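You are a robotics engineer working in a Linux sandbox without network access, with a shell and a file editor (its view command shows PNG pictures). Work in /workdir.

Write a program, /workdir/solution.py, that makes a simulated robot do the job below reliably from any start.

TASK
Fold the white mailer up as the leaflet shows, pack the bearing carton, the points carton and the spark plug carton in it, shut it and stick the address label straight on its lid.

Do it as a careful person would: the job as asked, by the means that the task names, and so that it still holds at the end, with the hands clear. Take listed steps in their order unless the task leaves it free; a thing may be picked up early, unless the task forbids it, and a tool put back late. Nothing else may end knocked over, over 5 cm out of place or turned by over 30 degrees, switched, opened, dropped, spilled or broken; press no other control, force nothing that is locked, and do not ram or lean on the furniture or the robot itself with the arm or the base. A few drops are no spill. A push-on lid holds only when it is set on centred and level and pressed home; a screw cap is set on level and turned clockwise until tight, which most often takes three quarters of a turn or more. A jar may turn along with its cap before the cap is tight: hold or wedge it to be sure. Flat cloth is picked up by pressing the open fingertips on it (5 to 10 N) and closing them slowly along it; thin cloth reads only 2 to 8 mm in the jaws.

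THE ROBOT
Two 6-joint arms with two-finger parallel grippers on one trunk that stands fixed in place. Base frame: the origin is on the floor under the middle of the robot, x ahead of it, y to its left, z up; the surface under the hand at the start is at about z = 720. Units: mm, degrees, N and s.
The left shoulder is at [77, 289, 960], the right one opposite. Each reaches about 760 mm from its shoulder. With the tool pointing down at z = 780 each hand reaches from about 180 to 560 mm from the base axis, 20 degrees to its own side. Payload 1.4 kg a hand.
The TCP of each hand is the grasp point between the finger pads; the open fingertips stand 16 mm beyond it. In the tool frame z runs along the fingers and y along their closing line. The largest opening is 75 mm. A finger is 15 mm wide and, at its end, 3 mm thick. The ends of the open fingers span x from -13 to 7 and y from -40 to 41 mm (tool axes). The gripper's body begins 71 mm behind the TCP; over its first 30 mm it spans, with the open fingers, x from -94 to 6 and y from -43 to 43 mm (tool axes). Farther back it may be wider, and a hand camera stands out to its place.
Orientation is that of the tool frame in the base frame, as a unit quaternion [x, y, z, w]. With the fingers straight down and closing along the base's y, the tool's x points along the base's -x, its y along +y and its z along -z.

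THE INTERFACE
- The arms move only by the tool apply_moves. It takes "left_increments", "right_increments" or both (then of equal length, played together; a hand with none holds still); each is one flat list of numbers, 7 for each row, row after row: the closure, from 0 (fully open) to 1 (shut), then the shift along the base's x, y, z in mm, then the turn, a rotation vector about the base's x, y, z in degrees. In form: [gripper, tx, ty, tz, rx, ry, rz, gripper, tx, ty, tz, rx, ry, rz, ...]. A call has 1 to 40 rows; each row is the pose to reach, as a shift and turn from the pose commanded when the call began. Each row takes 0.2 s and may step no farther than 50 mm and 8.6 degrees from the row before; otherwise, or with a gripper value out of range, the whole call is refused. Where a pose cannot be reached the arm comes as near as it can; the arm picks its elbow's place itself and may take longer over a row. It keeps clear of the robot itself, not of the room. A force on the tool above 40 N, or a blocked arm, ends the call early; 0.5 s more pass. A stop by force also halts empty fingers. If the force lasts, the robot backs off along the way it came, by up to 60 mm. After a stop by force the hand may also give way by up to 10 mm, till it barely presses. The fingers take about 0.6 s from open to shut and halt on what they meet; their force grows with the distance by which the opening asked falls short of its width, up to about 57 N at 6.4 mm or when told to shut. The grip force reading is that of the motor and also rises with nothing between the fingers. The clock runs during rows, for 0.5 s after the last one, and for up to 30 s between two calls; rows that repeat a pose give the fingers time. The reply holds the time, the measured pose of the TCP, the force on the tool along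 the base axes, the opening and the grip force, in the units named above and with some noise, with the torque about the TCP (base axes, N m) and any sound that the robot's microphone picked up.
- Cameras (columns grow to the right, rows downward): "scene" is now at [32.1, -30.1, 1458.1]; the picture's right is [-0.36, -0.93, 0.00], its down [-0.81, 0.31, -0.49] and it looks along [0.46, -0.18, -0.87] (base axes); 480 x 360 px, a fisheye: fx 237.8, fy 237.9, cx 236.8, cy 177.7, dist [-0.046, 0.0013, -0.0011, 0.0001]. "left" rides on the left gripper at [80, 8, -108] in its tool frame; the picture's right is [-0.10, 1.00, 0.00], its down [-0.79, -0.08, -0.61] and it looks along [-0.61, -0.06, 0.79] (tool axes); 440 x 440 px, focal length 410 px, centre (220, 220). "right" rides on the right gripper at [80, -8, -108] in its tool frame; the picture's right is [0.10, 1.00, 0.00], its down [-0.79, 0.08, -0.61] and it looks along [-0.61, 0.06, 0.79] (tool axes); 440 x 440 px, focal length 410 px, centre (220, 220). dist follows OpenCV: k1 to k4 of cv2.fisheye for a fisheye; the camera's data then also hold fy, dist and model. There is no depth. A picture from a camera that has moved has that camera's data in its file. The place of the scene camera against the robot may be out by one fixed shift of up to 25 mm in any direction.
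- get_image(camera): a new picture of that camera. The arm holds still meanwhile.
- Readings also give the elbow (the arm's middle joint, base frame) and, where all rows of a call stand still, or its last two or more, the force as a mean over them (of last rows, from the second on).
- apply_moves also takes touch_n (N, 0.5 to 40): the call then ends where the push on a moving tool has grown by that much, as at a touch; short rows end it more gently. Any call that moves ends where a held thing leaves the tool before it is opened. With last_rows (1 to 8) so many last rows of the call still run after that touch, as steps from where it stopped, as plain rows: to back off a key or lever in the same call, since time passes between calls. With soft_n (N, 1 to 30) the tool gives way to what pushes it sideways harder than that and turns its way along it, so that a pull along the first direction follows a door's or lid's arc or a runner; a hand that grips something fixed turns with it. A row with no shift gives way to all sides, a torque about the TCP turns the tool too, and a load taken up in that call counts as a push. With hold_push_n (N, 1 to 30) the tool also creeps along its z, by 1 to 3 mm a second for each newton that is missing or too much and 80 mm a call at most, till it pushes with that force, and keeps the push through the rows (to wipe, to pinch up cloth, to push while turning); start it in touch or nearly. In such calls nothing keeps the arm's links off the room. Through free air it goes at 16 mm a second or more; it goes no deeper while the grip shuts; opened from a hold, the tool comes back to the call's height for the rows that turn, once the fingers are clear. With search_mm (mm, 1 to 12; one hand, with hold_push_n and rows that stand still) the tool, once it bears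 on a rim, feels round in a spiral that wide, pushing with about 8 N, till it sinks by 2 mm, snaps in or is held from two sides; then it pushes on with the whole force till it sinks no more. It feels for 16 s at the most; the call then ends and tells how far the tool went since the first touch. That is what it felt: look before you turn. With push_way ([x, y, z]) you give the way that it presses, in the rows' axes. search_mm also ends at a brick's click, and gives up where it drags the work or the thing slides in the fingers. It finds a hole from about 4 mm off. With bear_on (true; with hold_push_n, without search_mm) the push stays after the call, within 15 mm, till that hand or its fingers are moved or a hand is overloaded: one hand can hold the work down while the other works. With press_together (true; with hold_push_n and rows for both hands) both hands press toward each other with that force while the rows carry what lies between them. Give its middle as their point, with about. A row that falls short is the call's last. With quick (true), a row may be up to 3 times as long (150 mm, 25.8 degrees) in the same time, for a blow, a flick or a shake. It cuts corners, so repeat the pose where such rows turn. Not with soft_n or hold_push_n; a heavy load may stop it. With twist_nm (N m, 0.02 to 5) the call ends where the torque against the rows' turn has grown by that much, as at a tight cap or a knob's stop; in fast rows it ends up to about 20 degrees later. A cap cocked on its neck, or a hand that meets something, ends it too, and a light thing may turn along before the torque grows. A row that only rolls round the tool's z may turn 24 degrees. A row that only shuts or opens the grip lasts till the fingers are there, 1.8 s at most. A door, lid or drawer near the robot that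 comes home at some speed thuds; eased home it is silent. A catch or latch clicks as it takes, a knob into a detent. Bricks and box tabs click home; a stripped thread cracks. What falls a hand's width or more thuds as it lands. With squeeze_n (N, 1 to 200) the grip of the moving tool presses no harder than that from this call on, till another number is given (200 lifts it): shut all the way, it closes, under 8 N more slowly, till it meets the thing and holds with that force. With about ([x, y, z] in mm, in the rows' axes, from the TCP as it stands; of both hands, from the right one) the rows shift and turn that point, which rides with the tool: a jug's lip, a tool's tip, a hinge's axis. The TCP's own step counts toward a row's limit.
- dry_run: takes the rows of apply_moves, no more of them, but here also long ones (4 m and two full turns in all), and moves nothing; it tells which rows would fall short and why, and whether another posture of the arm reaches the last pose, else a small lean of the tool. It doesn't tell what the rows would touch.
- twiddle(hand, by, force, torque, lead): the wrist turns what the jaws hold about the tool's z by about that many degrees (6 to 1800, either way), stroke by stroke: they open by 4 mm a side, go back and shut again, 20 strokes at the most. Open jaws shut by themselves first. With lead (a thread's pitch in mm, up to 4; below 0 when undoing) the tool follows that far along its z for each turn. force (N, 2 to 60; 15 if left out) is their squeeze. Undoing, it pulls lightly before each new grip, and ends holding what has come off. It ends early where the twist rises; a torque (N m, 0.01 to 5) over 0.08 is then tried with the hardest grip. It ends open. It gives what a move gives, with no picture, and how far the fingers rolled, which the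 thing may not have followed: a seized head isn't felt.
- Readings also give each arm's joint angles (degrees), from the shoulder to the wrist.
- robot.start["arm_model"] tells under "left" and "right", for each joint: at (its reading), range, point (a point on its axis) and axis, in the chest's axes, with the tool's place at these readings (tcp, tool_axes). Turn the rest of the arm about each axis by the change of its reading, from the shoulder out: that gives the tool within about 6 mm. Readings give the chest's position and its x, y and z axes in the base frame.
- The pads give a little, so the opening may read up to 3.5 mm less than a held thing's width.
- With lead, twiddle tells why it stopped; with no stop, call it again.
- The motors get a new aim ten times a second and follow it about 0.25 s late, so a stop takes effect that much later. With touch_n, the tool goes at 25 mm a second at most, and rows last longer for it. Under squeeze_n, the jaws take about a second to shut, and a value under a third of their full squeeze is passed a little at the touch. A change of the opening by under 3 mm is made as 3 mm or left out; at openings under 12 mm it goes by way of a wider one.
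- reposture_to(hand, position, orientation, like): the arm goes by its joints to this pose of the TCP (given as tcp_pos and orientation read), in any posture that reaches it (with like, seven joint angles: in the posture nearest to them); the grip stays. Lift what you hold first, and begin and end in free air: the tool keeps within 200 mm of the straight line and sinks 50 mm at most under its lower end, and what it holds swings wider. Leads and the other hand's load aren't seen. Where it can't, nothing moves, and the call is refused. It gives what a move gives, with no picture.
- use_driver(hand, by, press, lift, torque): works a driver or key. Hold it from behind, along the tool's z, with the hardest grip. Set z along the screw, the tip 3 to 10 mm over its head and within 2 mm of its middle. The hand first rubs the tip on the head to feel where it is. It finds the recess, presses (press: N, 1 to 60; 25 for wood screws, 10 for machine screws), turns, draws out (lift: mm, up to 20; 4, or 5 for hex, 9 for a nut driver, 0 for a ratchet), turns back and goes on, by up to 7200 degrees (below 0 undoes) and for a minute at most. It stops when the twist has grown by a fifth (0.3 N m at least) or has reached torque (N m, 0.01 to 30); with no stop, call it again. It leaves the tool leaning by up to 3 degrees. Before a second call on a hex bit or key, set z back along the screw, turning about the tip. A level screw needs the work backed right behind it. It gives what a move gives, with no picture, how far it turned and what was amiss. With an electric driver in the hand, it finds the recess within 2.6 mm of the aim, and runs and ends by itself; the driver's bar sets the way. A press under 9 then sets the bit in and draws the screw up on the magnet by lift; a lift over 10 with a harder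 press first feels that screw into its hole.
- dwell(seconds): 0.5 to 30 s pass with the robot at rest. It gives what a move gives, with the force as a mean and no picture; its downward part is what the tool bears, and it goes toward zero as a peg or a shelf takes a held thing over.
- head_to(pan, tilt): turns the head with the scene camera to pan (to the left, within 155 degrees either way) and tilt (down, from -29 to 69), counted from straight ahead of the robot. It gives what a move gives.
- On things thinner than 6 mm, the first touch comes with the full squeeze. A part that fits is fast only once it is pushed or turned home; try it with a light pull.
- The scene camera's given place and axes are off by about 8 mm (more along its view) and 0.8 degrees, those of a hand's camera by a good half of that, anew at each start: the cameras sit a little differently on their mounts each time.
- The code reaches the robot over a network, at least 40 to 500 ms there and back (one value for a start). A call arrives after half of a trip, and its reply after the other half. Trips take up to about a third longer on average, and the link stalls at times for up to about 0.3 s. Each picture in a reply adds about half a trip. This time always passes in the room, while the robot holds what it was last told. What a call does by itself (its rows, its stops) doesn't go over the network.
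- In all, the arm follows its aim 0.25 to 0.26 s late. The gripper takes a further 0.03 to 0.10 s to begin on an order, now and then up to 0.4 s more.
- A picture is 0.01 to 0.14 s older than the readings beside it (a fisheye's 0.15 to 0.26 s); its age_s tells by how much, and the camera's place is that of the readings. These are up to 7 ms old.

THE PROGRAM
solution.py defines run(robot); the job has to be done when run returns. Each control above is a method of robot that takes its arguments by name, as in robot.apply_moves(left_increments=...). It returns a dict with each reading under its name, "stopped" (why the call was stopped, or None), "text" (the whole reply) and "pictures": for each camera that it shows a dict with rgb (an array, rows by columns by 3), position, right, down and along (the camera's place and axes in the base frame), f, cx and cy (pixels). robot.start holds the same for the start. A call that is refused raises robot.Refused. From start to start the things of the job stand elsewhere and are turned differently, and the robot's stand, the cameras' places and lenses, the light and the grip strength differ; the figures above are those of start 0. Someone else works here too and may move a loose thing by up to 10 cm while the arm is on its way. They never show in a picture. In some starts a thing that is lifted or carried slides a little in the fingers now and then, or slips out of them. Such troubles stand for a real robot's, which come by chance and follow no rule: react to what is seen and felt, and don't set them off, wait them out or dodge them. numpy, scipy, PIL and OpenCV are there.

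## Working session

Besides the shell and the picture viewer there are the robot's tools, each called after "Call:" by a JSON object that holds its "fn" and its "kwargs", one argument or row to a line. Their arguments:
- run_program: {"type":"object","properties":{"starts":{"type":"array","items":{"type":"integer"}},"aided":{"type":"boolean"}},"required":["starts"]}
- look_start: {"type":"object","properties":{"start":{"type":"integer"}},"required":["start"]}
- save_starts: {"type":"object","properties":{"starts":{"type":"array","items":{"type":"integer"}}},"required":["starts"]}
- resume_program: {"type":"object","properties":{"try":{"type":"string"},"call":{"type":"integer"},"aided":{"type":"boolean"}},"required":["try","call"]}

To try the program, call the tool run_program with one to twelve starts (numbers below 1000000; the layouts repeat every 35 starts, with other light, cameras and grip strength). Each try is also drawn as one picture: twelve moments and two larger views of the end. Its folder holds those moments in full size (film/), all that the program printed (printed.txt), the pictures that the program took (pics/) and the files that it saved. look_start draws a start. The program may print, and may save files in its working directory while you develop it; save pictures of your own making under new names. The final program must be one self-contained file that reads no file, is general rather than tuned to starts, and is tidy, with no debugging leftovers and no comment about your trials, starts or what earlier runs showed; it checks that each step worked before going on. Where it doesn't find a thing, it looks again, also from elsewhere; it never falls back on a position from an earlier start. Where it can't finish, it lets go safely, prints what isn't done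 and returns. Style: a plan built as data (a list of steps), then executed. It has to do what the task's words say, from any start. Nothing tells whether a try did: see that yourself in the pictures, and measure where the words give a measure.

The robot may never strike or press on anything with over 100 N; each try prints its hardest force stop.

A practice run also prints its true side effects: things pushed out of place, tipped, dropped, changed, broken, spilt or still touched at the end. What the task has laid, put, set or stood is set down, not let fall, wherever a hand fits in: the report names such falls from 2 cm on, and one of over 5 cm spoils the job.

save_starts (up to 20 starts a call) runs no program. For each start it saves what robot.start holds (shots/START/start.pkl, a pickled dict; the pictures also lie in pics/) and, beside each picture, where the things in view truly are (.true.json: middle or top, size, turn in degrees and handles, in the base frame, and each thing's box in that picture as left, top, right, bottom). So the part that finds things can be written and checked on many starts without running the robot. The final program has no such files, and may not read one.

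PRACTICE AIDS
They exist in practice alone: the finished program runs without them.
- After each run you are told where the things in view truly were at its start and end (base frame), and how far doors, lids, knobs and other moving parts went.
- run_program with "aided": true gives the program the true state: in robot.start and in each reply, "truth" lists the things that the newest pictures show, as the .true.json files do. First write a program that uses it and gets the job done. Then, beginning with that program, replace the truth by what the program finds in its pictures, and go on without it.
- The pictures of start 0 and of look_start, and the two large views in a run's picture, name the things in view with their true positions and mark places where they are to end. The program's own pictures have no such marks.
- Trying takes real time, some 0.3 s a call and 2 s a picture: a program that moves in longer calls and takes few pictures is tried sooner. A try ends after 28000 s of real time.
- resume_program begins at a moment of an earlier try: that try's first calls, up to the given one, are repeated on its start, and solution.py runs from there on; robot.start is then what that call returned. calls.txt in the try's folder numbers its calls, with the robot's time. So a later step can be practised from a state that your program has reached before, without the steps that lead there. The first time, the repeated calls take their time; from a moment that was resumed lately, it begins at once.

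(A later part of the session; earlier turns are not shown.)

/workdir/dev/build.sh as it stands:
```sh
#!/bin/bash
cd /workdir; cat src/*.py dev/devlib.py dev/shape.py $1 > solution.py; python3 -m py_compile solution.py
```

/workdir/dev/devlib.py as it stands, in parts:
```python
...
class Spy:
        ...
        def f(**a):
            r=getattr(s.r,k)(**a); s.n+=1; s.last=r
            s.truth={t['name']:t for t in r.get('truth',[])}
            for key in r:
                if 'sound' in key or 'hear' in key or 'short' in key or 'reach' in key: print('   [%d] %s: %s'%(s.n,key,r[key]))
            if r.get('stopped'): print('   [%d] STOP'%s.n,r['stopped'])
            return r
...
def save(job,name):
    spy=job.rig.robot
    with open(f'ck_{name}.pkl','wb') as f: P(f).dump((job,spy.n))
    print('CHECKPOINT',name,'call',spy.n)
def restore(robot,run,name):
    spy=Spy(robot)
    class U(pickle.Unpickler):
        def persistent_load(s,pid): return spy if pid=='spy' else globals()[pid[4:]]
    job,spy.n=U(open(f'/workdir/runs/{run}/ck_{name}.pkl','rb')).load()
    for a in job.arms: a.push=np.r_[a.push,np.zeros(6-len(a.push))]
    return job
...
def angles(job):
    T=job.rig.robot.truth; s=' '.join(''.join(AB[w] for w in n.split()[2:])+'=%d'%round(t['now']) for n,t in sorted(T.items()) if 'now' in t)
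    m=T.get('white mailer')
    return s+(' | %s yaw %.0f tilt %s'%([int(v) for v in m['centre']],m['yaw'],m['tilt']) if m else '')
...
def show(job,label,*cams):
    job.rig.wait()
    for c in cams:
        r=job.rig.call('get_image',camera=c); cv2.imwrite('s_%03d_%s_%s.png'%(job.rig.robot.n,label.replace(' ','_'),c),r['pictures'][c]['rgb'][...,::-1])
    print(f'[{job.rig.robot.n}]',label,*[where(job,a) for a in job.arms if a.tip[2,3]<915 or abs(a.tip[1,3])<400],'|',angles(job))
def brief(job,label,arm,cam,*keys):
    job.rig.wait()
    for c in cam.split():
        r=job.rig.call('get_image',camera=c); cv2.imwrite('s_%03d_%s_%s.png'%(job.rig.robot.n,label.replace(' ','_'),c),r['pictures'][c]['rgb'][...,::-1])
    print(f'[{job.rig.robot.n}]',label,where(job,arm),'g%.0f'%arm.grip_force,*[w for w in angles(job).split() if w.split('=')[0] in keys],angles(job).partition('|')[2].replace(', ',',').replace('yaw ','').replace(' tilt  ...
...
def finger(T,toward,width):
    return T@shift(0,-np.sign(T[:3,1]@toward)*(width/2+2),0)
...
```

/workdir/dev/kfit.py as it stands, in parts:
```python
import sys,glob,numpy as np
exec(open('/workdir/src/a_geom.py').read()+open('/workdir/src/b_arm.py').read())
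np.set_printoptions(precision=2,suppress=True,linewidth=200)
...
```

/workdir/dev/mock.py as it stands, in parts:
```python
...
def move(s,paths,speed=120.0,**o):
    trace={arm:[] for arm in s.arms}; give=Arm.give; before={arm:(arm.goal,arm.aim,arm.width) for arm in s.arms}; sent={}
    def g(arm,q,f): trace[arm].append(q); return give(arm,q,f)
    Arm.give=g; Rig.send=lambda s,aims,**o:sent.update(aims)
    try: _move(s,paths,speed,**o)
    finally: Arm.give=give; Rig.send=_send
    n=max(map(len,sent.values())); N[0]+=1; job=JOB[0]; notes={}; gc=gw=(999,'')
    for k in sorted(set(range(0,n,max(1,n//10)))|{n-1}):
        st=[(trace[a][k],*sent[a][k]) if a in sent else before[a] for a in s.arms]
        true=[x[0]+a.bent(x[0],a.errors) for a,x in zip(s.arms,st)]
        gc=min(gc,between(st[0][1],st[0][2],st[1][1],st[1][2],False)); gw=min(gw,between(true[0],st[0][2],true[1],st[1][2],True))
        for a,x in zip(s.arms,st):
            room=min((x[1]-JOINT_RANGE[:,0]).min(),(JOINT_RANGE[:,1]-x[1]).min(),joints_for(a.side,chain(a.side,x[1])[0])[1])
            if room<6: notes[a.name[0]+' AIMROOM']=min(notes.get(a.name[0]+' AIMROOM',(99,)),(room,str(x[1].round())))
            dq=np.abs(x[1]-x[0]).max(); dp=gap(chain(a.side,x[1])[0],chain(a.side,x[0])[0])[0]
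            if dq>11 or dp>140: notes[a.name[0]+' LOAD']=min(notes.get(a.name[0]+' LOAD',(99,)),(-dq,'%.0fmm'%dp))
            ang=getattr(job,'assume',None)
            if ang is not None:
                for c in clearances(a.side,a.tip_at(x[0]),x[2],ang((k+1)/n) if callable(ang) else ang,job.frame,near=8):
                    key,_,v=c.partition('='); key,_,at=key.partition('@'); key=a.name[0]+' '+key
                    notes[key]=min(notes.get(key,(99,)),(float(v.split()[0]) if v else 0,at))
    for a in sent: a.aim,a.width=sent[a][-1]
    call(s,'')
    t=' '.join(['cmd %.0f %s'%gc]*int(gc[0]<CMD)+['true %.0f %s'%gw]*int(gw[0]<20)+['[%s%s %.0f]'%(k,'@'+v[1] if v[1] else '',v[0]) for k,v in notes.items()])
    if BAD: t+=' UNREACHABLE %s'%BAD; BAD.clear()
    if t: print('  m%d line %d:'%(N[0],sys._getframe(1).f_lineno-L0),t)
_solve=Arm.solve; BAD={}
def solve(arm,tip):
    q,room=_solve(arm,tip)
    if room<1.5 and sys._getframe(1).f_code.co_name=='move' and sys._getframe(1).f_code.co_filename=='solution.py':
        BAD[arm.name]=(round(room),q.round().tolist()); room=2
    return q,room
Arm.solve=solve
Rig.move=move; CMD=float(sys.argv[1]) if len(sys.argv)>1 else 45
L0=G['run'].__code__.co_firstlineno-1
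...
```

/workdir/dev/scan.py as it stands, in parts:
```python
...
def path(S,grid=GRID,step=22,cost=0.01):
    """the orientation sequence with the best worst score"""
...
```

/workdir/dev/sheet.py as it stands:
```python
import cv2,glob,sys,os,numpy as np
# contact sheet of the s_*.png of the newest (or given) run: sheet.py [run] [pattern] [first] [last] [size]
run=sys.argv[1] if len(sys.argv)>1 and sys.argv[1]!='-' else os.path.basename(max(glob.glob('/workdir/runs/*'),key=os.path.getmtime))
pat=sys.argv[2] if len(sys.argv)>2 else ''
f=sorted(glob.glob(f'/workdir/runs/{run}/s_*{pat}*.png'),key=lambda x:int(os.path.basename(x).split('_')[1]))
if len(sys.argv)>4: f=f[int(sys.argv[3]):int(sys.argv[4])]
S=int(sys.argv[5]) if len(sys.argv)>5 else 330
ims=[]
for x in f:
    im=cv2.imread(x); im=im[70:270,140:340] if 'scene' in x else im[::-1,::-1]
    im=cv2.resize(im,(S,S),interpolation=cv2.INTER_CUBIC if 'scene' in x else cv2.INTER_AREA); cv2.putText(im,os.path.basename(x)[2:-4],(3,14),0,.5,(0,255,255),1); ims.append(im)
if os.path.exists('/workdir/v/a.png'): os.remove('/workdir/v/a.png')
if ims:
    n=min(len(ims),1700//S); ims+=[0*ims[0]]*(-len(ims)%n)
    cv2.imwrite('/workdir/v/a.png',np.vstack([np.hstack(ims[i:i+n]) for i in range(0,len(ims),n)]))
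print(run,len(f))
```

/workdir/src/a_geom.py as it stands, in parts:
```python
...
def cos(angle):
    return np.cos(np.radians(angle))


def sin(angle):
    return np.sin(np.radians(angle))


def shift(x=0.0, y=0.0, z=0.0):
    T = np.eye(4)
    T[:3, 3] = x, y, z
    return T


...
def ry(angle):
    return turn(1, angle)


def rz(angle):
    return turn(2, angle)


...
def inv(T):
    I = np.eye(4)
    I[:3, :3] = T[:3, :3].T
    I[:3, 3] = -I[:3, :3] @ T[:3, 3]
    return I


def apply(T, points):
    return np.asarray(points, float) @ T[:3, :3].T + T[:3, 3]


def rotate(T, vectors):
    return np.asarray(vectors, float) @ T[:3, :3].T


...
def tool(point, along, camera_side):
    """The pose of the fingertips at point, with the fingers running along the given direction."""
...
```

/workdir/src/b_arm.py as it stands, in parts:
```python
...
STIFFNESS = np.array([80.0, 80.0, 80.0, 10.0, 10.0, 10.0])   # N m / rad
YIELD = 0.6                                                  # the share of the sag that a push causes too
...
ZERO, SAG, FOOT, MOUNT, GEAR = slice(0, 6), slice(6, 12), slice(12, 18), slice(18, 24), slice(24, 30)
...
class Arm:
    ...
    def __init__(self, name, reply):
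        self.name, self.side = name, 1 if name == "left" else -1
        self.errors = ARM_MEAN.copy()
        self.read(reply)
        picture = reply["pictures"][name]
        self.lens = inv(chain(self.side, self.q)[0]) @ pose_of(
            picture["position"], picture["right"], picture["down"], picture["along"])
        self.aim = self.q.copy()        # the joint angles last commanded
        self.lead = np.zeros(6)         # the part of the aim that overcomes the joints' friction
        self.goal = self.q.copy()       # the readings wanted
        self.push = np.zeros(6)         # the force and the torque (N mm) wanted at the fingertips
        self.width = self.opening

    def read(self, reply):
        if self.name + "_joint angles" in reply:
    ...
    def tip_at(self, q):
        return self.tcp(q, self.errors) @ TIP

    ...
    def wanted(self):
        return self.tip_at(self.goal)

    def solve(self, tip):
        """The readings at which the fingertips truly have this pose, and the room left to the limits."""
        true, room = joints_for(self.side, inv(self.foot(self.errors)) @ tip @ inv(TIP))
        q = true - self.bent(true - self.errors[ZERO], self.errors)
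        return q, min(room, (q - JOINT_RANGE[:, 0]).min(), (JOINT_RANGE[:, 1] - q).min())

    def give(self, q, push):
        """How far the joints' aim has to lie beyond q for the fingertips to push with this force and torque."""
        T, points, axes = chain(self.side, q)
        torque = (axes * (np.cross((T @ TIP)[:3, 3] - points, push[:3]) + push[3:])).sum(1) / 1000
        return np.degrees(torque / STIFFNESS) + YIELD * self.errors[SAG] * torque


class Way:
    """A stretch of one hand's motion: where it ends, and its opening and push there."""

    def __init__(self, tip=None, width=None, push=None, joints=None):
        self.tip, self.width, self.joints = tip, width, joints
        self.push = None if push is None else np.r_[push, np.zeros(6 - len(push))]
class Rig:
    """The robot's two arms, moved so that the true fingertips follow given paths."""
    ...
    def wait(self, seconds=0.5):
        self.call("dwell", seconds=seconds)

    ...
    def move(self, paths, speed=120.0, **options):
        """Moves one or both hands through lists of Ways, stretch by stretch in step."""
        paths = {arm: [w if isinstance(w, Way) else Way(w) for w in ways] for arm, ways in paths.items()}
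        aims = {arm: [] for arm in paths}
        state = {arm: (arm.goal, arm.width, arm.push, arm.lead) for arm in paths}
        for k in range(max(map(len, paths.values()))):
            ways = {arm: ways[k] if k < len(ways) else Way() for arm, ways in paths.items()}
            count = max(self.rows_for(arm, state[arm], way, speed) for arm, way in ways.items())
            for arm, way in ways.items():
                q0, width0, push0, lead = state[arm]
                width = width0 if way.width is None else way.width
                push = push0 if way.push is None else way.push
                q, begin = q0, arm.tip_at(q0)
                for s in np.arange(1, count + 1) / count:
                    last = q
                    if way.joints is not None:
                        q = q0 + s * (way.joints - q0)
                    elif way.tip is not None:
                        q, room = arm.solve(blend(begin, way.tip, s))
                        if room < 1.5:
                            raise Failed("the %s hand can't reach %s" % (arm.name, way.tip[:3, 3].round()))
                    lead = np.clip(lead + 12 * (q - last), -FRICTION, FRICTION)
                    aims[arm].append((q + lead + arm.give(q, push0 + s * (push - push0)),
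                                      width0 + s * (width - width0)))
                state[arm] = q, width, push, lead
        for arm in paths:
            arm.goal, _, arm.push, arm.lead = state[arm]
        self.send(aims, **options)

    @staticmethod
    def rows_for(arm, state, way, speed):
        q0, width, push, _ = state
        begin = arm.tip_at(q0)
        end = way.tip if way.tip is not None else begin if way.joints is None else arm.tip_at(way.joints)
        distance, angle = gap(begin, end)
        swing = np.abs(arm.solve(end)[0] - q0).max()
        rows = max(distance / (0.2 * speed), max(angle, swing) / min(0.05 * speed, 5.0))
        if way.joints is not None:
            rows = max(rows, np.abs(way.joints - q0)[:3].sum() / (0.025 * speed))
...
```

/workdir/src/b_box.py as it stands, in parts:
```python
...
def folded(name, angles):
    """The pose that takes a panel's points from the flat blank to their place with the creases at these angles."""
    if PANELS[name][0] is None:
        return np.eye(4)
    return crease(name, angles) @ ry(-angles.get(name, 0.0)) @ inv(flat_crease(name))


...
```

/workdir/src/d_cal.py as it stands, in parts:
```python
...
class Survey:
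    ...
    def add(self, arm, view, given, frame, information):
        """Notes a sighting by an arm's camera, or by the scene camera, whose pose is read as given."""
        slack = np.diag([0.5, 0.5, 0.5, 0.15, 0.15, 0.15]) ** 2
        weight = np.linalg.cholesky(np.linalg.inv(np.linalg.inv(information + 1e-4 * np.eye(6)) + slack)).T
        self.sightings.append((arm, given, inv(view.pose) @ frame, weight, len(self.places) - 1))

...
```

```bash
cd /workdir; cat >> dev/devlib.py <<'E'
def ori(az,el,roll): return rz(az)@ry(90+el)@rz(180+roll)
E
cat > dev/x.py <<'E'
def run(robot):
    job=restore(robot,'036_start18','under')
    rig,L,R=job.rig,job.left,job.right
    B=job.frame; K=('bW','lid','Llidwing','RoutW')
    TOUCH.add('left wing'); TOUCH.add('lid')
    I=lambda a,*v:np.interp(a,(0,3,12,40,75),v)
    def A(a): return {'front':83,'back':a,'left wing':I(a,17,31,40,42,44),'lid':np.interp(a,(0,15),(0,9))}
    def P(a,out=0):
        e,w,el,sk=I(a,17,28,35,35,35),I(a,24,14,9,9,9),I(a,50,42,35,33,30),I(a,20,17,10,-8,-28)
        T=folded('left wing',A(a)); Lid=folded('lid',A(a)); al=rotate(Lid,(cos(sk)*cos(el),sin(sk),-cos(sk)*sin(el))); n=rotate(Lid,(sin(el),0,cos(el)))
        l=rotate(inv(T),al); p=apply(T,np.array([-144.2,I(a,186,186,190,195,200),0])+e*np.array([l[0],l[1],min(l[2],0)]))
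        side=np.cross(n,al); side*=-np.sign(side@T[:3,1])
        return Way(B@finger(tool(p+[-out,0,0],al,side),-n,w-3),width=w)
    F=lambda a:rotate(B@folded('back',{'back':a}),(0,0,3))
    def arc(a0,a1,f=1,speed=70):
        job.assume=lambda s:A(a0+s*(a1-a0))
        rig.move({L:[Way(P(a).tip,P(a).width,F(a)*f) for a in np.linspace(a0,a1,int(abs(a1-a0)/8)+2)[1:]]},speed); job.assume=A(a1)
    arc(0,3,speed=30); arc(3,12,speed=40); arc(12,75); rig.wait(5); brief(job,'75',L,'left',*K)
    arc(75,34,0); rig.move({L:[Way(width=24),L.wanted@shift(z=-50)]},60); brief(job,'out',L,'left scene',*K)
    save(job,'lifted')
    def A(a): return {'front':83,'back':a,'left wing':26,'lid':np.interp(a,(35,55),(2,12))}
    def P(a,out=0,dz=0):
        J=lambda *v:np.interp(a,(30,50,70,90,115,140),v); x=J(-108,-108,-108,-104,-60,-30)
        p=apply(folded('left wing' if x<-92 else 'lid',A(a)),(x,J(200,205,210,210,205,200),-2))
        return Way(B@shift(*p)@shift(-out,0,dz)@ori(J(18,12,2,0,-5,-5),J(8,10,18,28,45,55),60),width=0)
    F=lambda a:rotate(B@folded('back',{'back':a+10}),(0,0,2.6))
    job.assume=A(36)
    rig.move({L:[P(28,70,25),P(28,45),P(28)]},80); brief(job,'in',L,'left',*K)
    arc(28,88); rig.wait(5); brief(job,'88',L,'left',*K); arc(88,44,0); brief(job,'44',L,'',*K)
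    hold=lambda z:B@tool((190,0,z),(-sin(40),0,-cos(40)),(1,0,0))
    rig.move({R:[Way(push=(0,0,0)),shift(0,0,60)@R.wanted,Way(hold(60),width=75),hold(12)]}); rig.move({R:[hold(5),Way(push=(0,0,-24))]},40); rig.wait()
    save(job,'half')
    arc(44,70); brief(job,'70',L,'scene',*K)
    arc(70,100); brief(job,'100',L,'left scene',*K)
    arc(100,140); rig.wait(10); brief(job,'140',L,'left scene',*K); print(angles(job))
    arc(140,72,0); brief(job,'back',L,'left',*K)
    rig.move({L:[shift(-10,90,10)@L.wanted],R:[Way(push=(0,0,0)),shift(0,0,90)@R.wanted]}); show(job,'end','scene')
    save(job,'FB')
E
dev/build.sh dev/x.py; python3 dev/mock.py
```

```text
  m1 line 17: [l left wing:f1@23 -1]
  m2 line 17: [l left wing:f1@25 -1]
  m3 line 17: [l left wing:f2@32 -0] [l left wing:f1@21 -1]
-- 75
-- out
  m6 line 28: [l table -8]
-- in
  m7 line 17: [l left wing:f2@30 -1] [l table 0] [l left wing:f1@27 -1] [r lid:plate@101 3]
-- 88
-- 44
  m10 line 31: [r LOAD@112mm -11]
  m11 line 17: [r LOAD@112mm -11] [l left wing:f1@27 -1]
-- 70
  m12 line 17: [r LOAD@112mm -11]
-- 100
  m13 line 17: [r LOAD@112mm -11] [l left wing:f1@26 2]
-- 140

  m14 line 17: [r LOAD@112mm -11] [l left wing:f1@22 2]
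-- back
  m15 line 37: [l AIMROOM@[-14.  75.  41.  91.  23.   3.] -3] [l ROOM 2] UNREACHABLE {'left': (-3, [-13.0, 74.0, 42.0, 91.0, 23.0, 3.0])}
-- end
```

```bash
cd /workdir; sed -i 's/J(8,10,18,28,45,55),60)/J(6,9,16,28,45,55),J(85,80,70,60,60,60))/; s/(0,0,-24)/(0,0,-22)/; s/shift(-10,90,10)@L.wanted/shift(0,70,30)@L.wanted@rz(20)/' dev/x.py; sed -i 's/shift(0,70,30)@L.wanted@rz(20)/P(60,60,10)/' dev/x.py; dev/build.sh dev/x.py; python3 dev/mock.py | tail -12
```

```text
-- 88
  m8 line 17: [l left wing:f2@29 -1]
-- 44
  m11 line 17: [l left wing:f2@31 -1] [l left wing:f1@27 -1]
-- 70
-- 100
  m13 line 17: [l left wing:f1@26 2]
-- 140

  m14 line 17: [l left wing:f1@22 2]
-- back
-- end
```

Call:
{"fn": "resume_program", "kwargs": {
  "try": "036_start18",
  "call": 181,
  "aided": true
}}

```text
start 18: the program ran to its end; ended at 450 s after 41 calls; force stops 0; side effects: none; picture: runs/038_start18/film.png
truly, at the start (base frame, mm): white mailer middle [434.0, 31.0, 721.0], turned -88.0 degrees; bearing carton middle [612.0, 225.0, 729.0], turned 66.0 degrees; white mailer inside top [438.0, 31.0, 723.0], turned -88.0 degrees; points carton middle [446.0, -271.0, 730.0], turned -70.0 degrees; spark plug carton middle [565.0, 334.0, 732.0], turned -166.0 degrees; address label middle [598.0, -321.0, 795.0], turned -72.0 degrees; white mailer right front ear middle [347.0, -100.0, 721.0], turned to -0.0 degrees (shut 90.0, open 0.0); white mailer front wall middle [342.0, 28.0, 721.0], turned to 0.0 degrees (shut 90.0, open 0.0); white mailer right outer wall middle [438.0, -103.0, 721.0], turned to 0.0 degrees (shut 90.0, open 0.0); white mailer right wall top middle [439.0, -137.0, 721.0], turned to 0.0 degrees (shut 90.0,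 open 0.0); white mailer right inner wall middle [440.0, -171.0, 721.0], turned to 0.0 degrees (shut 90.0, open 0.0); white mailer left front ear middle [339.0, 155.0, 721.0], turned to -0.0 degrees (shut 90.0, open 0.0); white mailer right back ear middle [529.0, -94.0, 721.0], turned to 0.0 degrees (shut 90.0, open 0.0); white mailer left inner wall middle [428.0, 232.0, 721.0], turned to 0.0 degrees (shut 90.0, open 0.0); white mailer back wall middle [526.0, 33.0, 721.0], turned to -0.0 degrees (shut 90.0, open 0.0); white mailer left outer wall middle [430.0, 164.0, 721.0], turned to 0.0 degrees (shut 90.0, open 0.0)
truly, at the end (base frame, mm): white mailer middle [433.0, 32.0, 726.0], turned -87.0 degrees; bearing carton middle [394.0, 445.0, 729.0], turned 40.0 degrees; white mailer inside top [437.0, 32.0, 727.0], turned -87.0 degrees; points carton middle [446.0, -271.0, 730.0], turned -70.0 degrees; spark plug carton middle [565.0, 334.0, 732.0], turned -166.0 degrees; address label middle [598.0, -321.0, 795.0], turned -72.0 degrees; white mailer right inner wall middle [443.0, -169.0, 726.0], turned to 0.3 degrees (shut 90.0, open 0.0); white mailer right wall top middle [441.0, -136.0, 726.0], turned to -0.3 degrees (shut 90.0, open 0.0); white mailer right outer wall middle [440.0, -102.0, 726.0], turned to 0.0 degrees (shut 90.0, open 0.0); white mailer right front ear middle [376.0, -98.0, 760.0], turned to -1.0 degrees (shut 90.0, open 0.0); white mailer right back ear middle [530.0, -91.0, 722.0], turned to 0.0 degrees (shut 90.0, open 0.0); white mailer left back ear middle [517.0, 164.0, 722.0], turned to 0.0 degrees (shut 90.0, open 0.0); white mailer left lid wing middle [611.0, 153.0, 731.0], turned to 24.7 degrees (shut 90.0, open 0.0); white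 mailer left inner wall middle [423.0, 233.0, 726.0], turned to -0.0 degrees (shut 90.0, open 0.0); white mailer left wall top middle [425.0, 200.0, 726.0], turned to -0.0 degrees (shut 90.0, open 0.0); white mailer left outer wall middle [427.0, 166.0, 726.0], turned to 0.0 degrees (shut 90.0, open 0.0)
truly, parts that move: white mailer right front ear turns from 90 (shut) to 0 (open) degrees: -0 at the start, -1 to -0 on the way, -1 at the end; white mailer front wall turns from 90 (shut) to 0 (open) degrees: 0 at the start, 0 to 82.6 on the way, 82.5 at the end; white mailer right outer wall turns from 90 (shut) to 0 (open) degrees: 0 at the start, 0 to 0 on the way, 0 at the end; white mailer right wall top turns from 90 (shut) to 0 (open) degrees: 0 at the start, -0.3 to 0 on the way, -0.3 at the end; white mailer right inner wall turns from 90 (shut) to 0 (open) degrees: 0 at the start, 0 to 0.3 on the way, 0.3 at the end; white mailer left front ear turns from 90 (shut) to 0 (open) degrees: -0 at the start, -1 to -0 on the way, -1 at the end; white mailer right back ear turns from 90 (shut) to 0 (open) degrees: 0 at the start, 0 to 0 on the way, 0 at the end; white mailer left inner wall turns from 90 (shut) to 0 (open) degrees: 0 at the start, 0 to 0 on the way, -0 at the end
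[187] 75 l [-101.2   44.1  114.5] F[ 0.2  1.8 -0.8] w9 g0 bW=4 RoutW=0  [433,32,721] -87
[192] out l [-147.3  135.6  108.1] F[ 0.   2.6 -0.7] w24 g0 bW=4 Llidwing=25 RoutW=0  [433,32,721] -87
CHECKPOINT lifted call 192
[195] in l [-107.8  180.6   74.7] F[-0.5  0.1  0.8] w0 g39 bW=4 Llidwing=25 lid=-2 RoutW=0  [433,32,721] -87
[199] 88 l [-104.3   34.6  139.3] F[-0.9  2.3 -0.9] w0 g39 bW=4 RoutW=0  [433,32,721] -87
[201] 44 l [-107.6  152.1  110.7] F[ 0.2 -2.8  1.8] w0 g40 bW=4 Llidwing=25 lid=-2 RoutW=0  [433,32,721] -87
CHECKPOINT half call 204
[207] 70 l [-106.1   84.6  146.2] F[ 0.3 -1.6  0. ] w0 g40 Llidwing=25 RoutW=0  [433,32,722] -87
[211] 100 l [-85.2   9.  132.9] F[-0.3  2.5 -0.7] w0 g40 RoutW=0  [433,32,722] -87
[216] 140 l [-38.1 -67.6  65.5] F[-0.2 -0.3  0.6] w0 g40 bW=5 RoutW=0  [433,32,722] -87
bW=5 fW=82 LfE=-1 LinW=0 LoutW=0 LWtop=0 RbE=0 RfE=-1 RinW=0 RoutW=0 RWtop=0 | [433, 32, 722] yaw -87 tilt 0
[219] back l [-107.8   86.3  144.2] F[ 1.2 -2.5  0.3] w0 g40 Llidwing=25 RoutW=0  [433,32,722] -87
[222] end l [-169.2  114.1  145. ] F[ 1.7 -3.2  0.5] w0 r [190.5   1.4  94.5] F[-0.5  0.2 -1.1] w75 | LbE=0 LinW=0 Llidwing=25 LoutW=0 LWtop=0 RbE=0 RfE=-1 RinW=0 RoutW=0 RWtop=0 | [433, 32, 726] yaw -87 tilt 4
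CHECKPOINT FB call 222
```

```bash
cd /workdir; python3 dev/sheet.py - '' 0 8 300; cat runs/036_start18/printed.txt | head -20
```

```text
038_start18 8
[159] close l [-115.6  188.1    8.2] F[-1.6 -4.4 15.4] w50 g8 bW=0 Llidwing=0 lid=0  [434,33,722] -87
[163] held l [-112.   189.9   26.5] F[-1.3 -3.5 16.7] w42 g6 bW=0 Llidwing=35 lid=0  [434,33,722] -87
[167] off l [-120.2  181.4   51.4] F[ 1.9  3.2 -0.8] w67 g0 bW=0 Llidwing=14 lid=0  [433,32,722] -87
[181] under l [-119.8  188.8   11.2] F[-0.5 -3.   0.9] w24 g0 bW=0 Llidwing=14 lid=0  [433,32,721] -87
CHECKPOINT under call 181
[184] 5 l [-114.8  187.8   24.4] F[-1.1  2.7 -2.3] w12 g0 bW=2 Llidwing=30 lid=0  [433,32,721] -87
[187] 20 l [-111.6  176.    57.1] F[-1.1  3.4 -3.2] w7 g0 bW=11 Llidwing=41 lid=6  [433,32,721] -87
[190] 50 l [-113.9  131.   106. ] F[-1.6  4.2 -1.4] w7 g3 bW=39 Llidwing=43 lid=9  [433,32,721] -87
   [191] STOP stopped in row 4 (left hand): the held thing left the tool; the commanded pose is now the measured one
Traceback (most recent call last):
  File "solution.py", line 878, in run
    arc(50,88); rig.wait(3); brief(job,'88',L,'left scene',*K)
    ~~~^^^^^^^
  File "solution.py", line 871, in arc
    rig.move({L:[Way(P(a).tip,P(a).width,F(a)*f) for a in np.linspace(a0,a1,int(abs(a1-a0)/8)+2)[1:]]},speed); job.assume=A(a1)
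    ~~~~~~~~^^^^^^^^^^^^^^^^^^^^^^^^^^^^^^^^^^^^^^^^^^^^^^^^^^^^^^^^^^^^^^^^^^^^^^^^^^^^^^^^^^^^^^^^^^^^^^^^^
```

View /workdir/v/a.png

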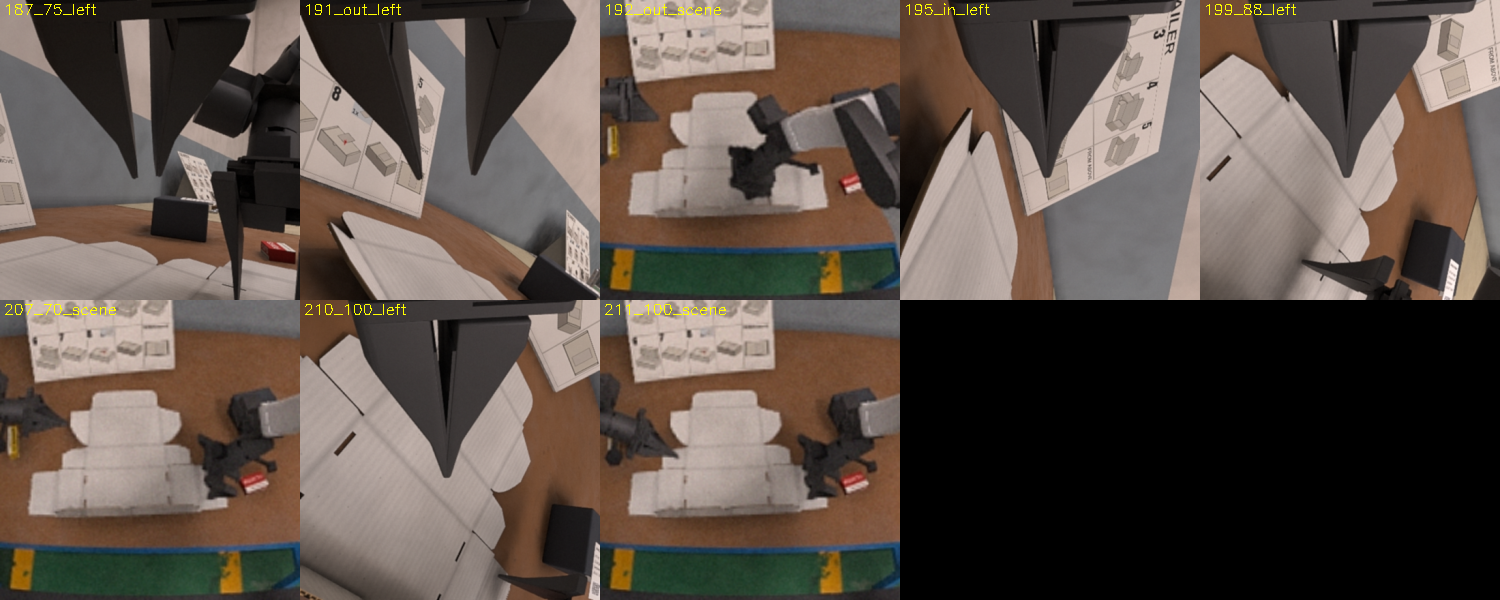

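```bash
cd /workdir; python3 - <<'E'
s=open('src/b_arm.py').read()
s=s.replace('''        return np.degrees(torque / STIFFNESS) + YIELD * self.errors[SAG] * torque

''','''        return np.degrees(torque / STIFFNESS) + YIELD * self.errors[SAG] * torque

    def softness(self):
        """How far the fingertips give way, in mm for each newton, as a 3 x 3 matrix."""
        return np.array([self.tip_at(self.goal + self.give(self.goal, push))[:3, 3] - self.wanted[:3, 3]
                         for push in np.eye(6)[:3]]).T

''',1)
s=s.replace('''    @staticmethod
    def rows_for(''','''    def follow(self, paths, most=6.0, speed=80.0, **options):
        """As move, but with up to so many newtons more, where the work holds the fingertips off their path."""
        for k in range(max(map(len, paths.values()))):
            step = {}
            for arm, ways in paths.items():
                way = ways[min(k, len(ways) - 1)]
                way = way if isinstance(way, Way) else Way(way)
                extra = arm.extra + 0.8 * np.linalg.solve(arm.softness() + np.eye(3), (arm.wanted - arm.tip)[:3, 3])
                arm.extra = extra * min(1.0, most / max(np.linalg.norm(extra), 1e-6))
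                step[arm] = [Way(way.tip, way.width, np.r_[arm.extra, 0, 0, 0] + (0 if way.push is None else way.push))]
            self.move(step, speed, **options)

    @staticmethod
    def rows_for(''',1)
s=s.replace('''        self.width = self.opening

    def read''','''        self.extra = np.zeros(3)        # the part of that force that keeps them on their path
        self.width = self.opening

    def read''',1)
s=s.replace('''            arm.goal, _, arm.push, arm.lead = state[arm]
''','''            arm.goal, _, arm.push, arm.lead = state[arm]
            arm.extra = arm.extra * arm.push.any()
''',1)
open('src/b_arm.py','w').write(s)
s=open('dev/devlib.py').read()
s=s.replace("for a in job.arms: a.push=np.r_[a.push,np.zeros(6-len(a.push))]","for a in job.arms: a.push=np.r_[a.push,np.zeros(6-len(a.push))]; a.extra=getattr(a,'extra',np.zeros(3))")
s+='''_rmove=Rig.move
def _lmove(s,paths,speed=120.0,**o):
    _rmove(s,paths,speed,**o)
    if isinstance(s.robot,Spy) and not globals().get('MOCK'):
        with open('moves.txt','a') as f:
            B=s.__dict__.get('frame',np.eye(4))
            print(s.robot.n,*['%s want%s miss%s push%s w%.0f g%.0f'%(a.name[0],apply(inv(B),a.wanted[:3,3]).round(),rotate(inv(B),(a.tip-a.wanted)[:3,3]).round(),rotate(inv(B),a.push[:3]),a.opening,a.grip_force) for a in paths],file=f)
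Rig.move=_lmove
'''
open('dev/devlib.py','w').write(s)
s=open('dev/mock.py').read()
s=s.replace("Rig.move=move;","Rig.follow=lambda s,paths,most=6,speed=80,**o:move(s,paths,speed,**o)\nRig.move=move;")
s=s.replace("sys._getframe(1).f_lineno-L0","[f.lineno for f in __import__('traceback').extract_stack() if f.name=='run'][0]-L0")
s=s.replace("sys._getframe(1).f_code.co_name=='move' and sys._getframe(1).f_code.co_filename=='solution.py'","sys._getframe(1).f_code.co_name=='move'")
open('dev/mock.py','w').write(s)
E
cat > dev/x.py <<'E'
def run(robot):
    job=restore(robot,'036_start18','under')
    rig,L,R=job.rig,job.left,job.right
    B=rig.frame=job.frame; K=('bW','lid','Llidwing','RoutW')
    TOUCH.add('left wing'); TOUCH.add('lid')
    def A(a): return {'front':83,'back':a,'left wing':28,'lid':np.interp(a,(0,15),(0,11))}
    def S(a,x,y,z,el,sk,w):
        Lid=folded('lid',A(a)); al=rotate(Lid,(cos(sk)*cos(el),sin(sk),-cos(sk)*sin(el))); n=rotate(Lid,(sin(el),0,cos(el)))
        side=np.cross(n,al); side*=-np.sign(side@Lid[:3,1])
        return Way(B@finger(tool(apply(Lid,(x,y,z)),al,side),-n,w-3),width=w)
    def P(a):
        I=lambda *v:np.interp(a,(4,15,40,90),v)
        return S(a,I(-92,-90,-90,-90),I(198,196,190,178),I(-6,-4,-3,-3),I(38,32,22,15),I(20,15,0,-30),I(28,22,16,16))
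    F=lambda a:rotate(B@folded('back',{'back':a}),(0,0,2.5))
    def arc(a0,a1,step=8):
        job.assume=lambda s:A(a0+s*(a1-a0))
        rig.follow({L:[Way(P(a).tip,P(a).width,F(a)*(a1>a0)) for a in np.linspace(a0,a1,int(abs(a1-a0)/step)+2)[1:]]},most=5 if a1>a0 else 2); job.assume=A(a1)
    job.assume=None
    rig.follow({L:[S(0,x,y,z,el,20,30) for x,y,z,el in ((-122,188,2.5,46),(-114,190,3,42),(-106,193,4,40),(-99,196,5,38),(-94,198,6,38))]},speed=40); brief(job,'wedge',L,'left',*K)
    arc(0,4); arc(4,16,4); brief(job,'16',L,'left',*K); arc(16,45); brief(job,'45',L,'left',*K); arc(45,88); rig.wait(6); brief(job,'88',L,'left scene',*K)
    arc(88,44); brief(job,'44',L,'left',*K); rig.move({L:[Way(width=26,push=(0,0,0)),L.wanted@shift(z=-70)]},60); brief(job,'out',L,'left scene',*K)
    save(job,'lifted')
    def A(a): return {'front':83,'back':a,'left wing':18,'lid':np.interp(a,(45,60),(2,12))}
    def P(a,out=0,dz=0):
        J=lambda *v:np.interp(a,(30,50,70,90,115,140),v); x=J(-106,-106,-104,-95,-50,-20)
        p=apply(folded('left wing' if x<-92 else 'lid',A(a)),(x,J(200,205,210,210,205,200),-2))
        return Way(B@shift(*p)@shift(-out,0,dz)@ori(J(18,12,2,0,-5,-5),J(6,9,16,28,45,55),J(85,80,70,60,60,60)),width=0)
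    F=lambda a:rotate(B@folded('back',{'back':a+10}),(0,0,2.4))
    job.assume=A(46)
    hold=lambda z:B@tool((190,0,z),(-sin(40),0,-cos(40)),(1,0,0))
    rig.move({R:[Way(push=(0,0,0)),shift(0,0,60)@R.wanted,Way(hold(60),width=75),hold(12)]}); rig.move({R:[hold(5),Way(push=(0,0,-22))]},40); rig.wait()
    rig.move({L:[P(36,70,10),P(36,45),P(36)]},80); brief(job,'in',L,'left',*K)
    save(job,'half')
    arc(36,70); brief(job,'70',L,'scene',*K)
    arc(70,100); brief(job,'100',L,'left scene',*K)
    arc(100,140); rig.wait(10); brief(job,'140',L,'left scene',*K); print(angles(job))
    arc(140,72); brief(job,'back',L,'left',*K)
    rig.move({L:[Way(push=(0,0,0)),P(60,60,10)],R:[Way(push=(0,0,0)),shift(0,0,90)@R.wanted]}); show(job,'end','scene')
    save(job,'FB')
E
dev/build.sh dev/x.py; python3 dev/mock.py
```

```text
-- wedge
  m2 line 20: [l left wing:f1@23 -1]
  m3 line 20: [l left wing:f1@30 -1]
-- 16
  m4 line 20: [l left wing:f1@32 -1]
-- 45
  m5 line 20: [l left wing:f2@27 -1] [r lid:plate@101 4]
-- 88
  m6 line 21: [l left wing:f2@27 -1]
-- 44
-- out
  m10 line 32: [l ROOM 9]
-- in
  m11 line 34: [l left wing:f2@23 -1]
-- 70
-- 100
  m13 line 36: [l left wing:f1@22 -1]
-- 140

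  m14 line 37: [l left wing:f1@26 0]
-- back
-- end
```

Call:
{"fn": "resume_program", "kwargs": {
  "try": "036_start18",
  "call": 181,
  "aided": true
}}

```text
start 18: the program ran to its end; ended at 472 s after 86 calls; force stops 0; side effects: none; picture: runs/039_start18/film.png
truly, at the start (base frame, mm): white mailer middle [434.0, 31.0, 721.0], turned -88.0 degrees; bearing carton middle [612.0, 225.0, 729.0], turned 66.0 degrees; white mailer inside top [438.0, 31.0, 723.0], turned -88.0 degrees; points carton middle [446.0, -271.0, 730.0], turned -70.0 degrees; spark plug carton middle [565.0, 334.0, 732.0], turned -166.0 degrees; address label middle [598.0, -321.0, 795.0], turned -72.0 degrees; white mailer right front ear middle [347.0, -100.0, 721.0], turned to -0.0 degrees (shut 90.0, open 0.0); white mailer front wall middle [342.0, 28.0, 721.0], turned to 0.0 degrees (shut 90.0, open 0.0); white mailer right outer wall middle [438.0, -103.0, 721.0], turned to 0.0 degrees (shut 90.0, open 0.0); white mailer right wall top middle [439.0, -137.0, 721.0], turned to 0.0 degrees (shut 90.0, open 0.0); white mailer right inner wall middle [440.0, -171.0, 721.0], turned to 0.0 degrees (shut 90.0, open 0.0); white mailer left front ear middle [339.0, 155.0, 721.0], turned to -0.0 degrees (shut 90.0, open 0.0); white mailer right back ear middle [529.0, -94.0, 721.0], turned to 0.0 degrees (shut 90.0, open 0.0); white mailer left inner wall middle [428.0, 232.0, 721.0], turned to 0.0 degrees (shut 90.0, open 0.0); white mailer back wall middle [526.0, 33.0, 721.0], turned to -0.0 degrees (shut 90.0, open 0.0); white mailer left outer wall middle [430.0, 164.0, 721.0], turned to 0.0 degrees (shut 90.0, open 0.0)
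truly, at the end (base frame, mm): white mailer middle [425.0, 30.0, 722.0], turned -82.0 degrees; bearing carton middle [394.0, 445.0, 729.0], turned 40.0 degrees; white mailer inside top [429.0, 30.0, 723.0], turned -82.0 degrees; points carton middle [446.0, -271.0, 730.0], turned -70.0 degrees; spark plug carton middle [565.0, 334.0, 732.0], turned -166.0 degrees; address label middle [598.0, -321.0, 795.0], turned -72.0 degrees; white mailer left lid wing middle [568.0, 164.0, 794.0], turned to 17.8 degrees (shut 90.0, open 0.0); white mailer right inner wall middle [451.0, -169.0, 722.0], turned to 0.3 degrees (shut 90.0, open 0.0); white mailer right wall top middle [447.0, -136.0, 722.0], turned to -0.4 degrees (shut 90.0, open 0.0); white mailer right front ear middle [376.0, -105.0, 750.0], turned to -1.0 degrees (shut 90.0, open 0.0); white mailer right outer wall middle [443.0, -103.0, 722.0], turned to 0.0 degrees (shut 90.0, open 0.0); white mailer right back ear middle [527.0, -85.0, 738.0], turned to 0.3 degrees (shut 90.0, open 0.0); white mailer left back ear middle [493.0, 168.0, 738.0], turned to -0.1 degrees (shut 90.0, open 0.0); white mailer right lid wing middle [602.0, -62.0, 789.0], turned to 0.0 degrees (shut 90.0, open 0.0); white mailer lid middle [586.0, 52.0, 788.0], turned to -0.3 degrees (shut 90.0, open 0.0); white mailer left wall top middle [402.0, 196.0, 722.0], turned to 0.2 degrees (shut 90.0, open 0.0)
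truly, parts that move: white mailer right front ear turns from 90 (shut) to 0 (open) degrees: -0 at the start, -1 to -0 on the way, -1 at the end; white mailer front wall turns from 90 (shut) to 0 (open) degrees: 0 at the start, 0 to 82.6 on the way, 82.4 at the end; white mailer right outer wall turns from 90 (shut) to 0 (open) degrees: 0 at the start, 0 to 2.1 on the way, 0 at the end; white mailer right wall top turns from 90 (shut) to 0 (open) degrees: 0 at the start, -0.4 to 0 on the way, -0.4 at the end; white mailer right inner wall turns from 90 (shut) to 0 (open) degrees: 0 at the start, 0 to 3.1 on the way, 0.3 at the end; white mailer left front ear turns from 90 (shut) to 0 (open) degrees: -0 at the start, -1 to -0 on the way, -1 at the end; white mailer right back ear turns from 90 (shut) to 0 (open) degrees: 0 at the start, 0 to 0.3 on the way, 0.3 at the end; white mailer left inner wall turns from 90 (shut) to 0 (open) degrees: 0 at the start, 0 to 0.1 on the way, 0.1 at the end
[188] wedge l [-82.7 196.2  15.3] F[-1.7 -4.1  0.8] w31 g1 bW=1 Llidwing=30 lid=0 RoutW=0  [433,32,721] -87
[195] 16 l [-83.8 182.8  53.6] F[ 0.4  3.6 -3.5] w22 g1 bW=15 Llidwing=30 lid=9 RoutW=0  [433,32,721] -87
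[201] 45 l [-87.3 138.8 103.8] F[-0.9  3.9 -2.6] w17 g0 bW=44 Llidwing=23 lid=10 RoutW=0  [433,32,721] -87
[211] 88 l [-98.5  59.1 116.4] F[-4.5  5.9  0.1] w15 g8 bW=76 Llidwing=31 lid=8 RoutW=0  [425,30,721] -82
[219] 44 l [-85.2 139.8 103.9] F[ 0.  -1.7  0.6] w17 g0 bW=46 Llidwing=19 lid=2 RoutW=0  [425,30,721] -82
[223] out l [-153.   117.9  109.5] F[-0.1  1.2 -0.9] w26 g0 bW=37 Llidwing=18 lid=1 RoutW=0  [425,30,721] -82
CHECKPOINT lifted call 223
[229] in l [-104.8  170.7   88.9] F[-0.4 -0.2  1.2] w0 g42 bW=37 Llidwing=18 lid=1 RoutW=0  [425,30,722] -82
CHECKPOINT half call 229
[236] 70 l [-106.7   95.7  150. ] F[-0.  -1.4  0.4] w0 g42 Llidwing=23 lid=2 RoutW=2  [425,28,744] -82 tilt 9
[243] 100 l [-77.2  22.3 137.8] F[-0.5  2.4 -0.8] w0 g43 bW=34 Llidwing=18 RoutW=0  [425,30,722] -82
[253] 140 l [-19.7 -48.2  78.8] F[-0.3 -0.   1.1] w0 g42 bW=34 RoutW=0  [425,30,722] -82
bW=34 fW=82 LbE=0 LfE=-1 LoutW=0 LWtop=0 RbE=0 RfE=-1 RinW=0 RoutW=0 RWtop=0 | [425, 30, 722] yaw -82 tilt 0
[264] back l [-103.2   90.2  148. ] F[ 0.4 -2.1  0.8] w0 g42 bW=34 Llidwing=18 lid=0 RoutW=0  [425,30,722] -82
[267] end l [-166.8  117.3  144.8] F[ 1.9 -3.2  0.9] w0 r [193.2   1.8  94.2] F[-0.2  0.4 -0.9] w75 | LbE=0 Llidwing=18 LWtop=0 lid=0 RbE=0 RfE=-1 RinW=0 Rlidwing=0 RoutW=0 RWtop=0 | [425, 30, 722] yaw -82 tilt 0
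CHECKPOINT FB call 267
```

```bash
cd /workdir; python3 dev/sheet.py - '' 0 15 300; cat runs/039*/moves.txt | cut -c1-110
```

```text
039_start18 15
182 l want[-111.  188.   13.] miss[-4.  2.  1.] push[-0.2  0.3 -0.1] w31 g0
183 l want[-104.  190.   14.] miss[-6.  4.  1.] push[ 0.3  0.3 -0.4] w31 g1
184 l want[-96. 193.  16.] miss[-5.  1. -1.] push[ 1.   0.2 -0.6] w31 g0
185 l want[-89. 196.  17.] miss[-4.  1. -3.] push[ 1.8  0.3 -0.7] w31 g0
186 l want[-84. 198.  18.] miss[ 2. -2. -4.] push[ 2.3  0.4 -0.6] w31 g1
189 l want[-83. 197.  19.] miss[ 2. -1. -3.] push[1.9 0.1 2.3] w28 g1
190 l want[-83. 194.  29.] miss[ 4. -1.  1.] push[ 1.4 -0.2  2.7] w28 g1
191 l want[-84. 191.  38.] miss[ 2. -0. -1.] push[ 0.9 -0.4  2.7] w25 g2
192 l want[-84. 187.  47.] miss[ 1. -1. -0.] push[ 0.5 -0.7  2.9] w22 g1
193 l want[-84. 183.  55.] miss[-0. -0. -2.] push[ 0.4 -0.8  2.9] w22 g2
196 l want[-85. 174.  69.] miss[-0.  1. -3.] push[ 0.4 -1.1  3. ] w20 g1
197 l want[-86. 164.  81.] miss[-0. -0. -1.] push[ 0.2 -1.7  3.2] w20 g1
198 l want[-87. 152.  92.] miss[-0.  2. -1.] push[ 0.2 -1.9  3.1] w17 g1
199 l want[-87. 139. 101.] miss[-0.  0.  2.] push[ 0.1 -2.4  3. ] w17 g1
202 l want[-87. 125. 109.] miss[-1.  0.  4.] push[ 0.3 -2.5  2.5] w17 g1
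203 l want[-87. 110. 114.] miss[-2. -0.  5.] push[ 0.7 -2.5  1.7] w17 g2
204 l want[-87.  95. 118.] miss[-0.  1.  4.] push[ 1.3 -2.3  0.7] w17 g1
205 l want[-87.  80. 119.] miss[ 1. -2.  2.] push[ 1.6 -2.3 -0.1] w17 g0
206 l want[-88.  65. 119.] miss[-2.  7.  1.] push[ 1.6 -2.  -0.7] w17 g2
207 l want[-88.  51. 117.] miss[-11.   9.  -1.] push[ 1.6 -2.8 -0.8] w15 g9
212 l want[-88.  66. 119.] miss[-2. -0. -7.] push[ 1.9 -0.4 -0.7] w17 g1
213 l want[-87.  81. 119.] miss[ 2. -2. -3.] push[ 1.7 -0.7  0.3] w17 g0
214 l want[-87.  96. 118.] miss[ 3. -4. -1.] push[ 1.  -0.8  0.8] w17 g0
215 l want[-87. 112. 114.] miss[ 2. -2.  2.] push[ 0.6 -0.5  0.9] w17 g0
216 l want[-87. 126. 108.] miss[ 2. -2.  1.] push[ 0.6 -0.2  0.6] w17 g0
217 l want[-87. 141. 100.] miss[ 2. -2.  2.] push[0.4 0.  0.5] w17 g0
220 l want[-152.  121.  117.] miss[-1. -0. -7.] push[0. 0. 0.] w26 g0
224 r want[190.  -0.  12.] miss[ 3. -9. -4.] push[0. 0. 0.] w75 g0
225 r want[190.  -0.   5.] miss[-0. -5. -2.] push[  0.   0. -22.] w75 g0
227 l want[-106.  172.   87.] miss[ 1. -3.  1.] push[0. 0. 0.] w0 g42
230 l want[-106.  163.  100.] miss[ 2. -6.  0.] push[-0.2 -1.7  1.2] w0 g43
231 l want[-106.  148.  116.] miss[ 1. -3. -3.] push[-0.3 -1.1  0.9] w0 g42
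232 l want[-106.  129.  129.] miss[ 0. -0. -4.] push[-0.4 -0.8  0.9] w0 g42
233 l want[-105.  110.  139.] miss[-2. -1. -2.] push[-0.5 -0.8  1.1] w0 g42
234 l want[-104.   94.  145.] miss[-2.  3.  5.] push[ 0.  -0.5  0.9] w0 g42
237 l want[-101.   76.  148.] miss[ 2. -3. -0.] push[ 0.5 -0.7  0.1] w0 g42
238 l want[-98.  58. 149.] miss[ 1. -4. -2.] push[ 0.2 -0.2 -0.2] w0 g42
239 l want[-91.  40. 147.] miss[-0.  0. -3.] push[ 0.1  0.5 -0.3] w0 g42
240 l want[-77.  22. 142.] miss[ 1.  1. -1.] push[ 0.   0.5 -0.3] w0 g42
244 l want[-65.   7. 135.] miss[-0.  0. -1.] push[-0.2  0.5  0. ] w0 g42
245 l want[-53.  -8. 127.] miss[-0.  0. -2.] push[-0.3  0.6 -0. ] w0 g43
246 l want[-44. -21. 117.] miss[-2.  3. -2.] push[-0.4  0.7  0. ] w0 g42
247 l want[-36. -33. 106.] miss[-2.  1. -2.] push[-0.2  0.6  0. ] w0 g42
248 l want[-28. -43.  93.] miss[-1.  1. -1.] push[ 0.2  0.8 -0.1] w0 g42
249 l want[-20. -52.  80.] miss[1. 4. 1.] push[ 0.2  0.9 -0. ] w0 g42
254 l want[-29. -42.  95.] miss[ 2. 11.  5.] push[-0.   1.2  1.6] w0 g42
255 l want[-38. -30. 109.] miss[1. 1. 4.] push[-0.   0.1  1.1] w0 g42
256 l want[-47. -16. 121.] miss[-0.  1.  1.] push[0.2 0.  0.5] w0 g42
257 l want[-59.  -0. 132.] miss[-0. -1. -1.] push[ 0.3 -0.   0.4] w0 g43
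258 l want[-73.  17. 140.] miss[-1.  1. -0.] push[0.3 0.  0.5] w0 g42
259 l want[-87.  35. 146.] miss[-1. -1. -1.] push[ 0.5 -0.1  0.5] w0 g42
260 l want[-97.  53. 149.] miss[ 2. -1.  1.] push[ 0.6 -0.   0.5] w0 g42
261 l want[-100.   71.  149.] miss[-1. -2.  0.] push[0.2 0.1 0.5] w0 g42
262 l want[-104.   89.  146.] miss[ 0.  1. -0.] push[0.6 0.5 0.4] w0 g42
265 l want[-165.  117.  145.] miss[-1. -0. -1.] push[0. 0. 0.] w0 g42 r want[190.  -0.  95.] miss[ 3.  3. -1.]
```

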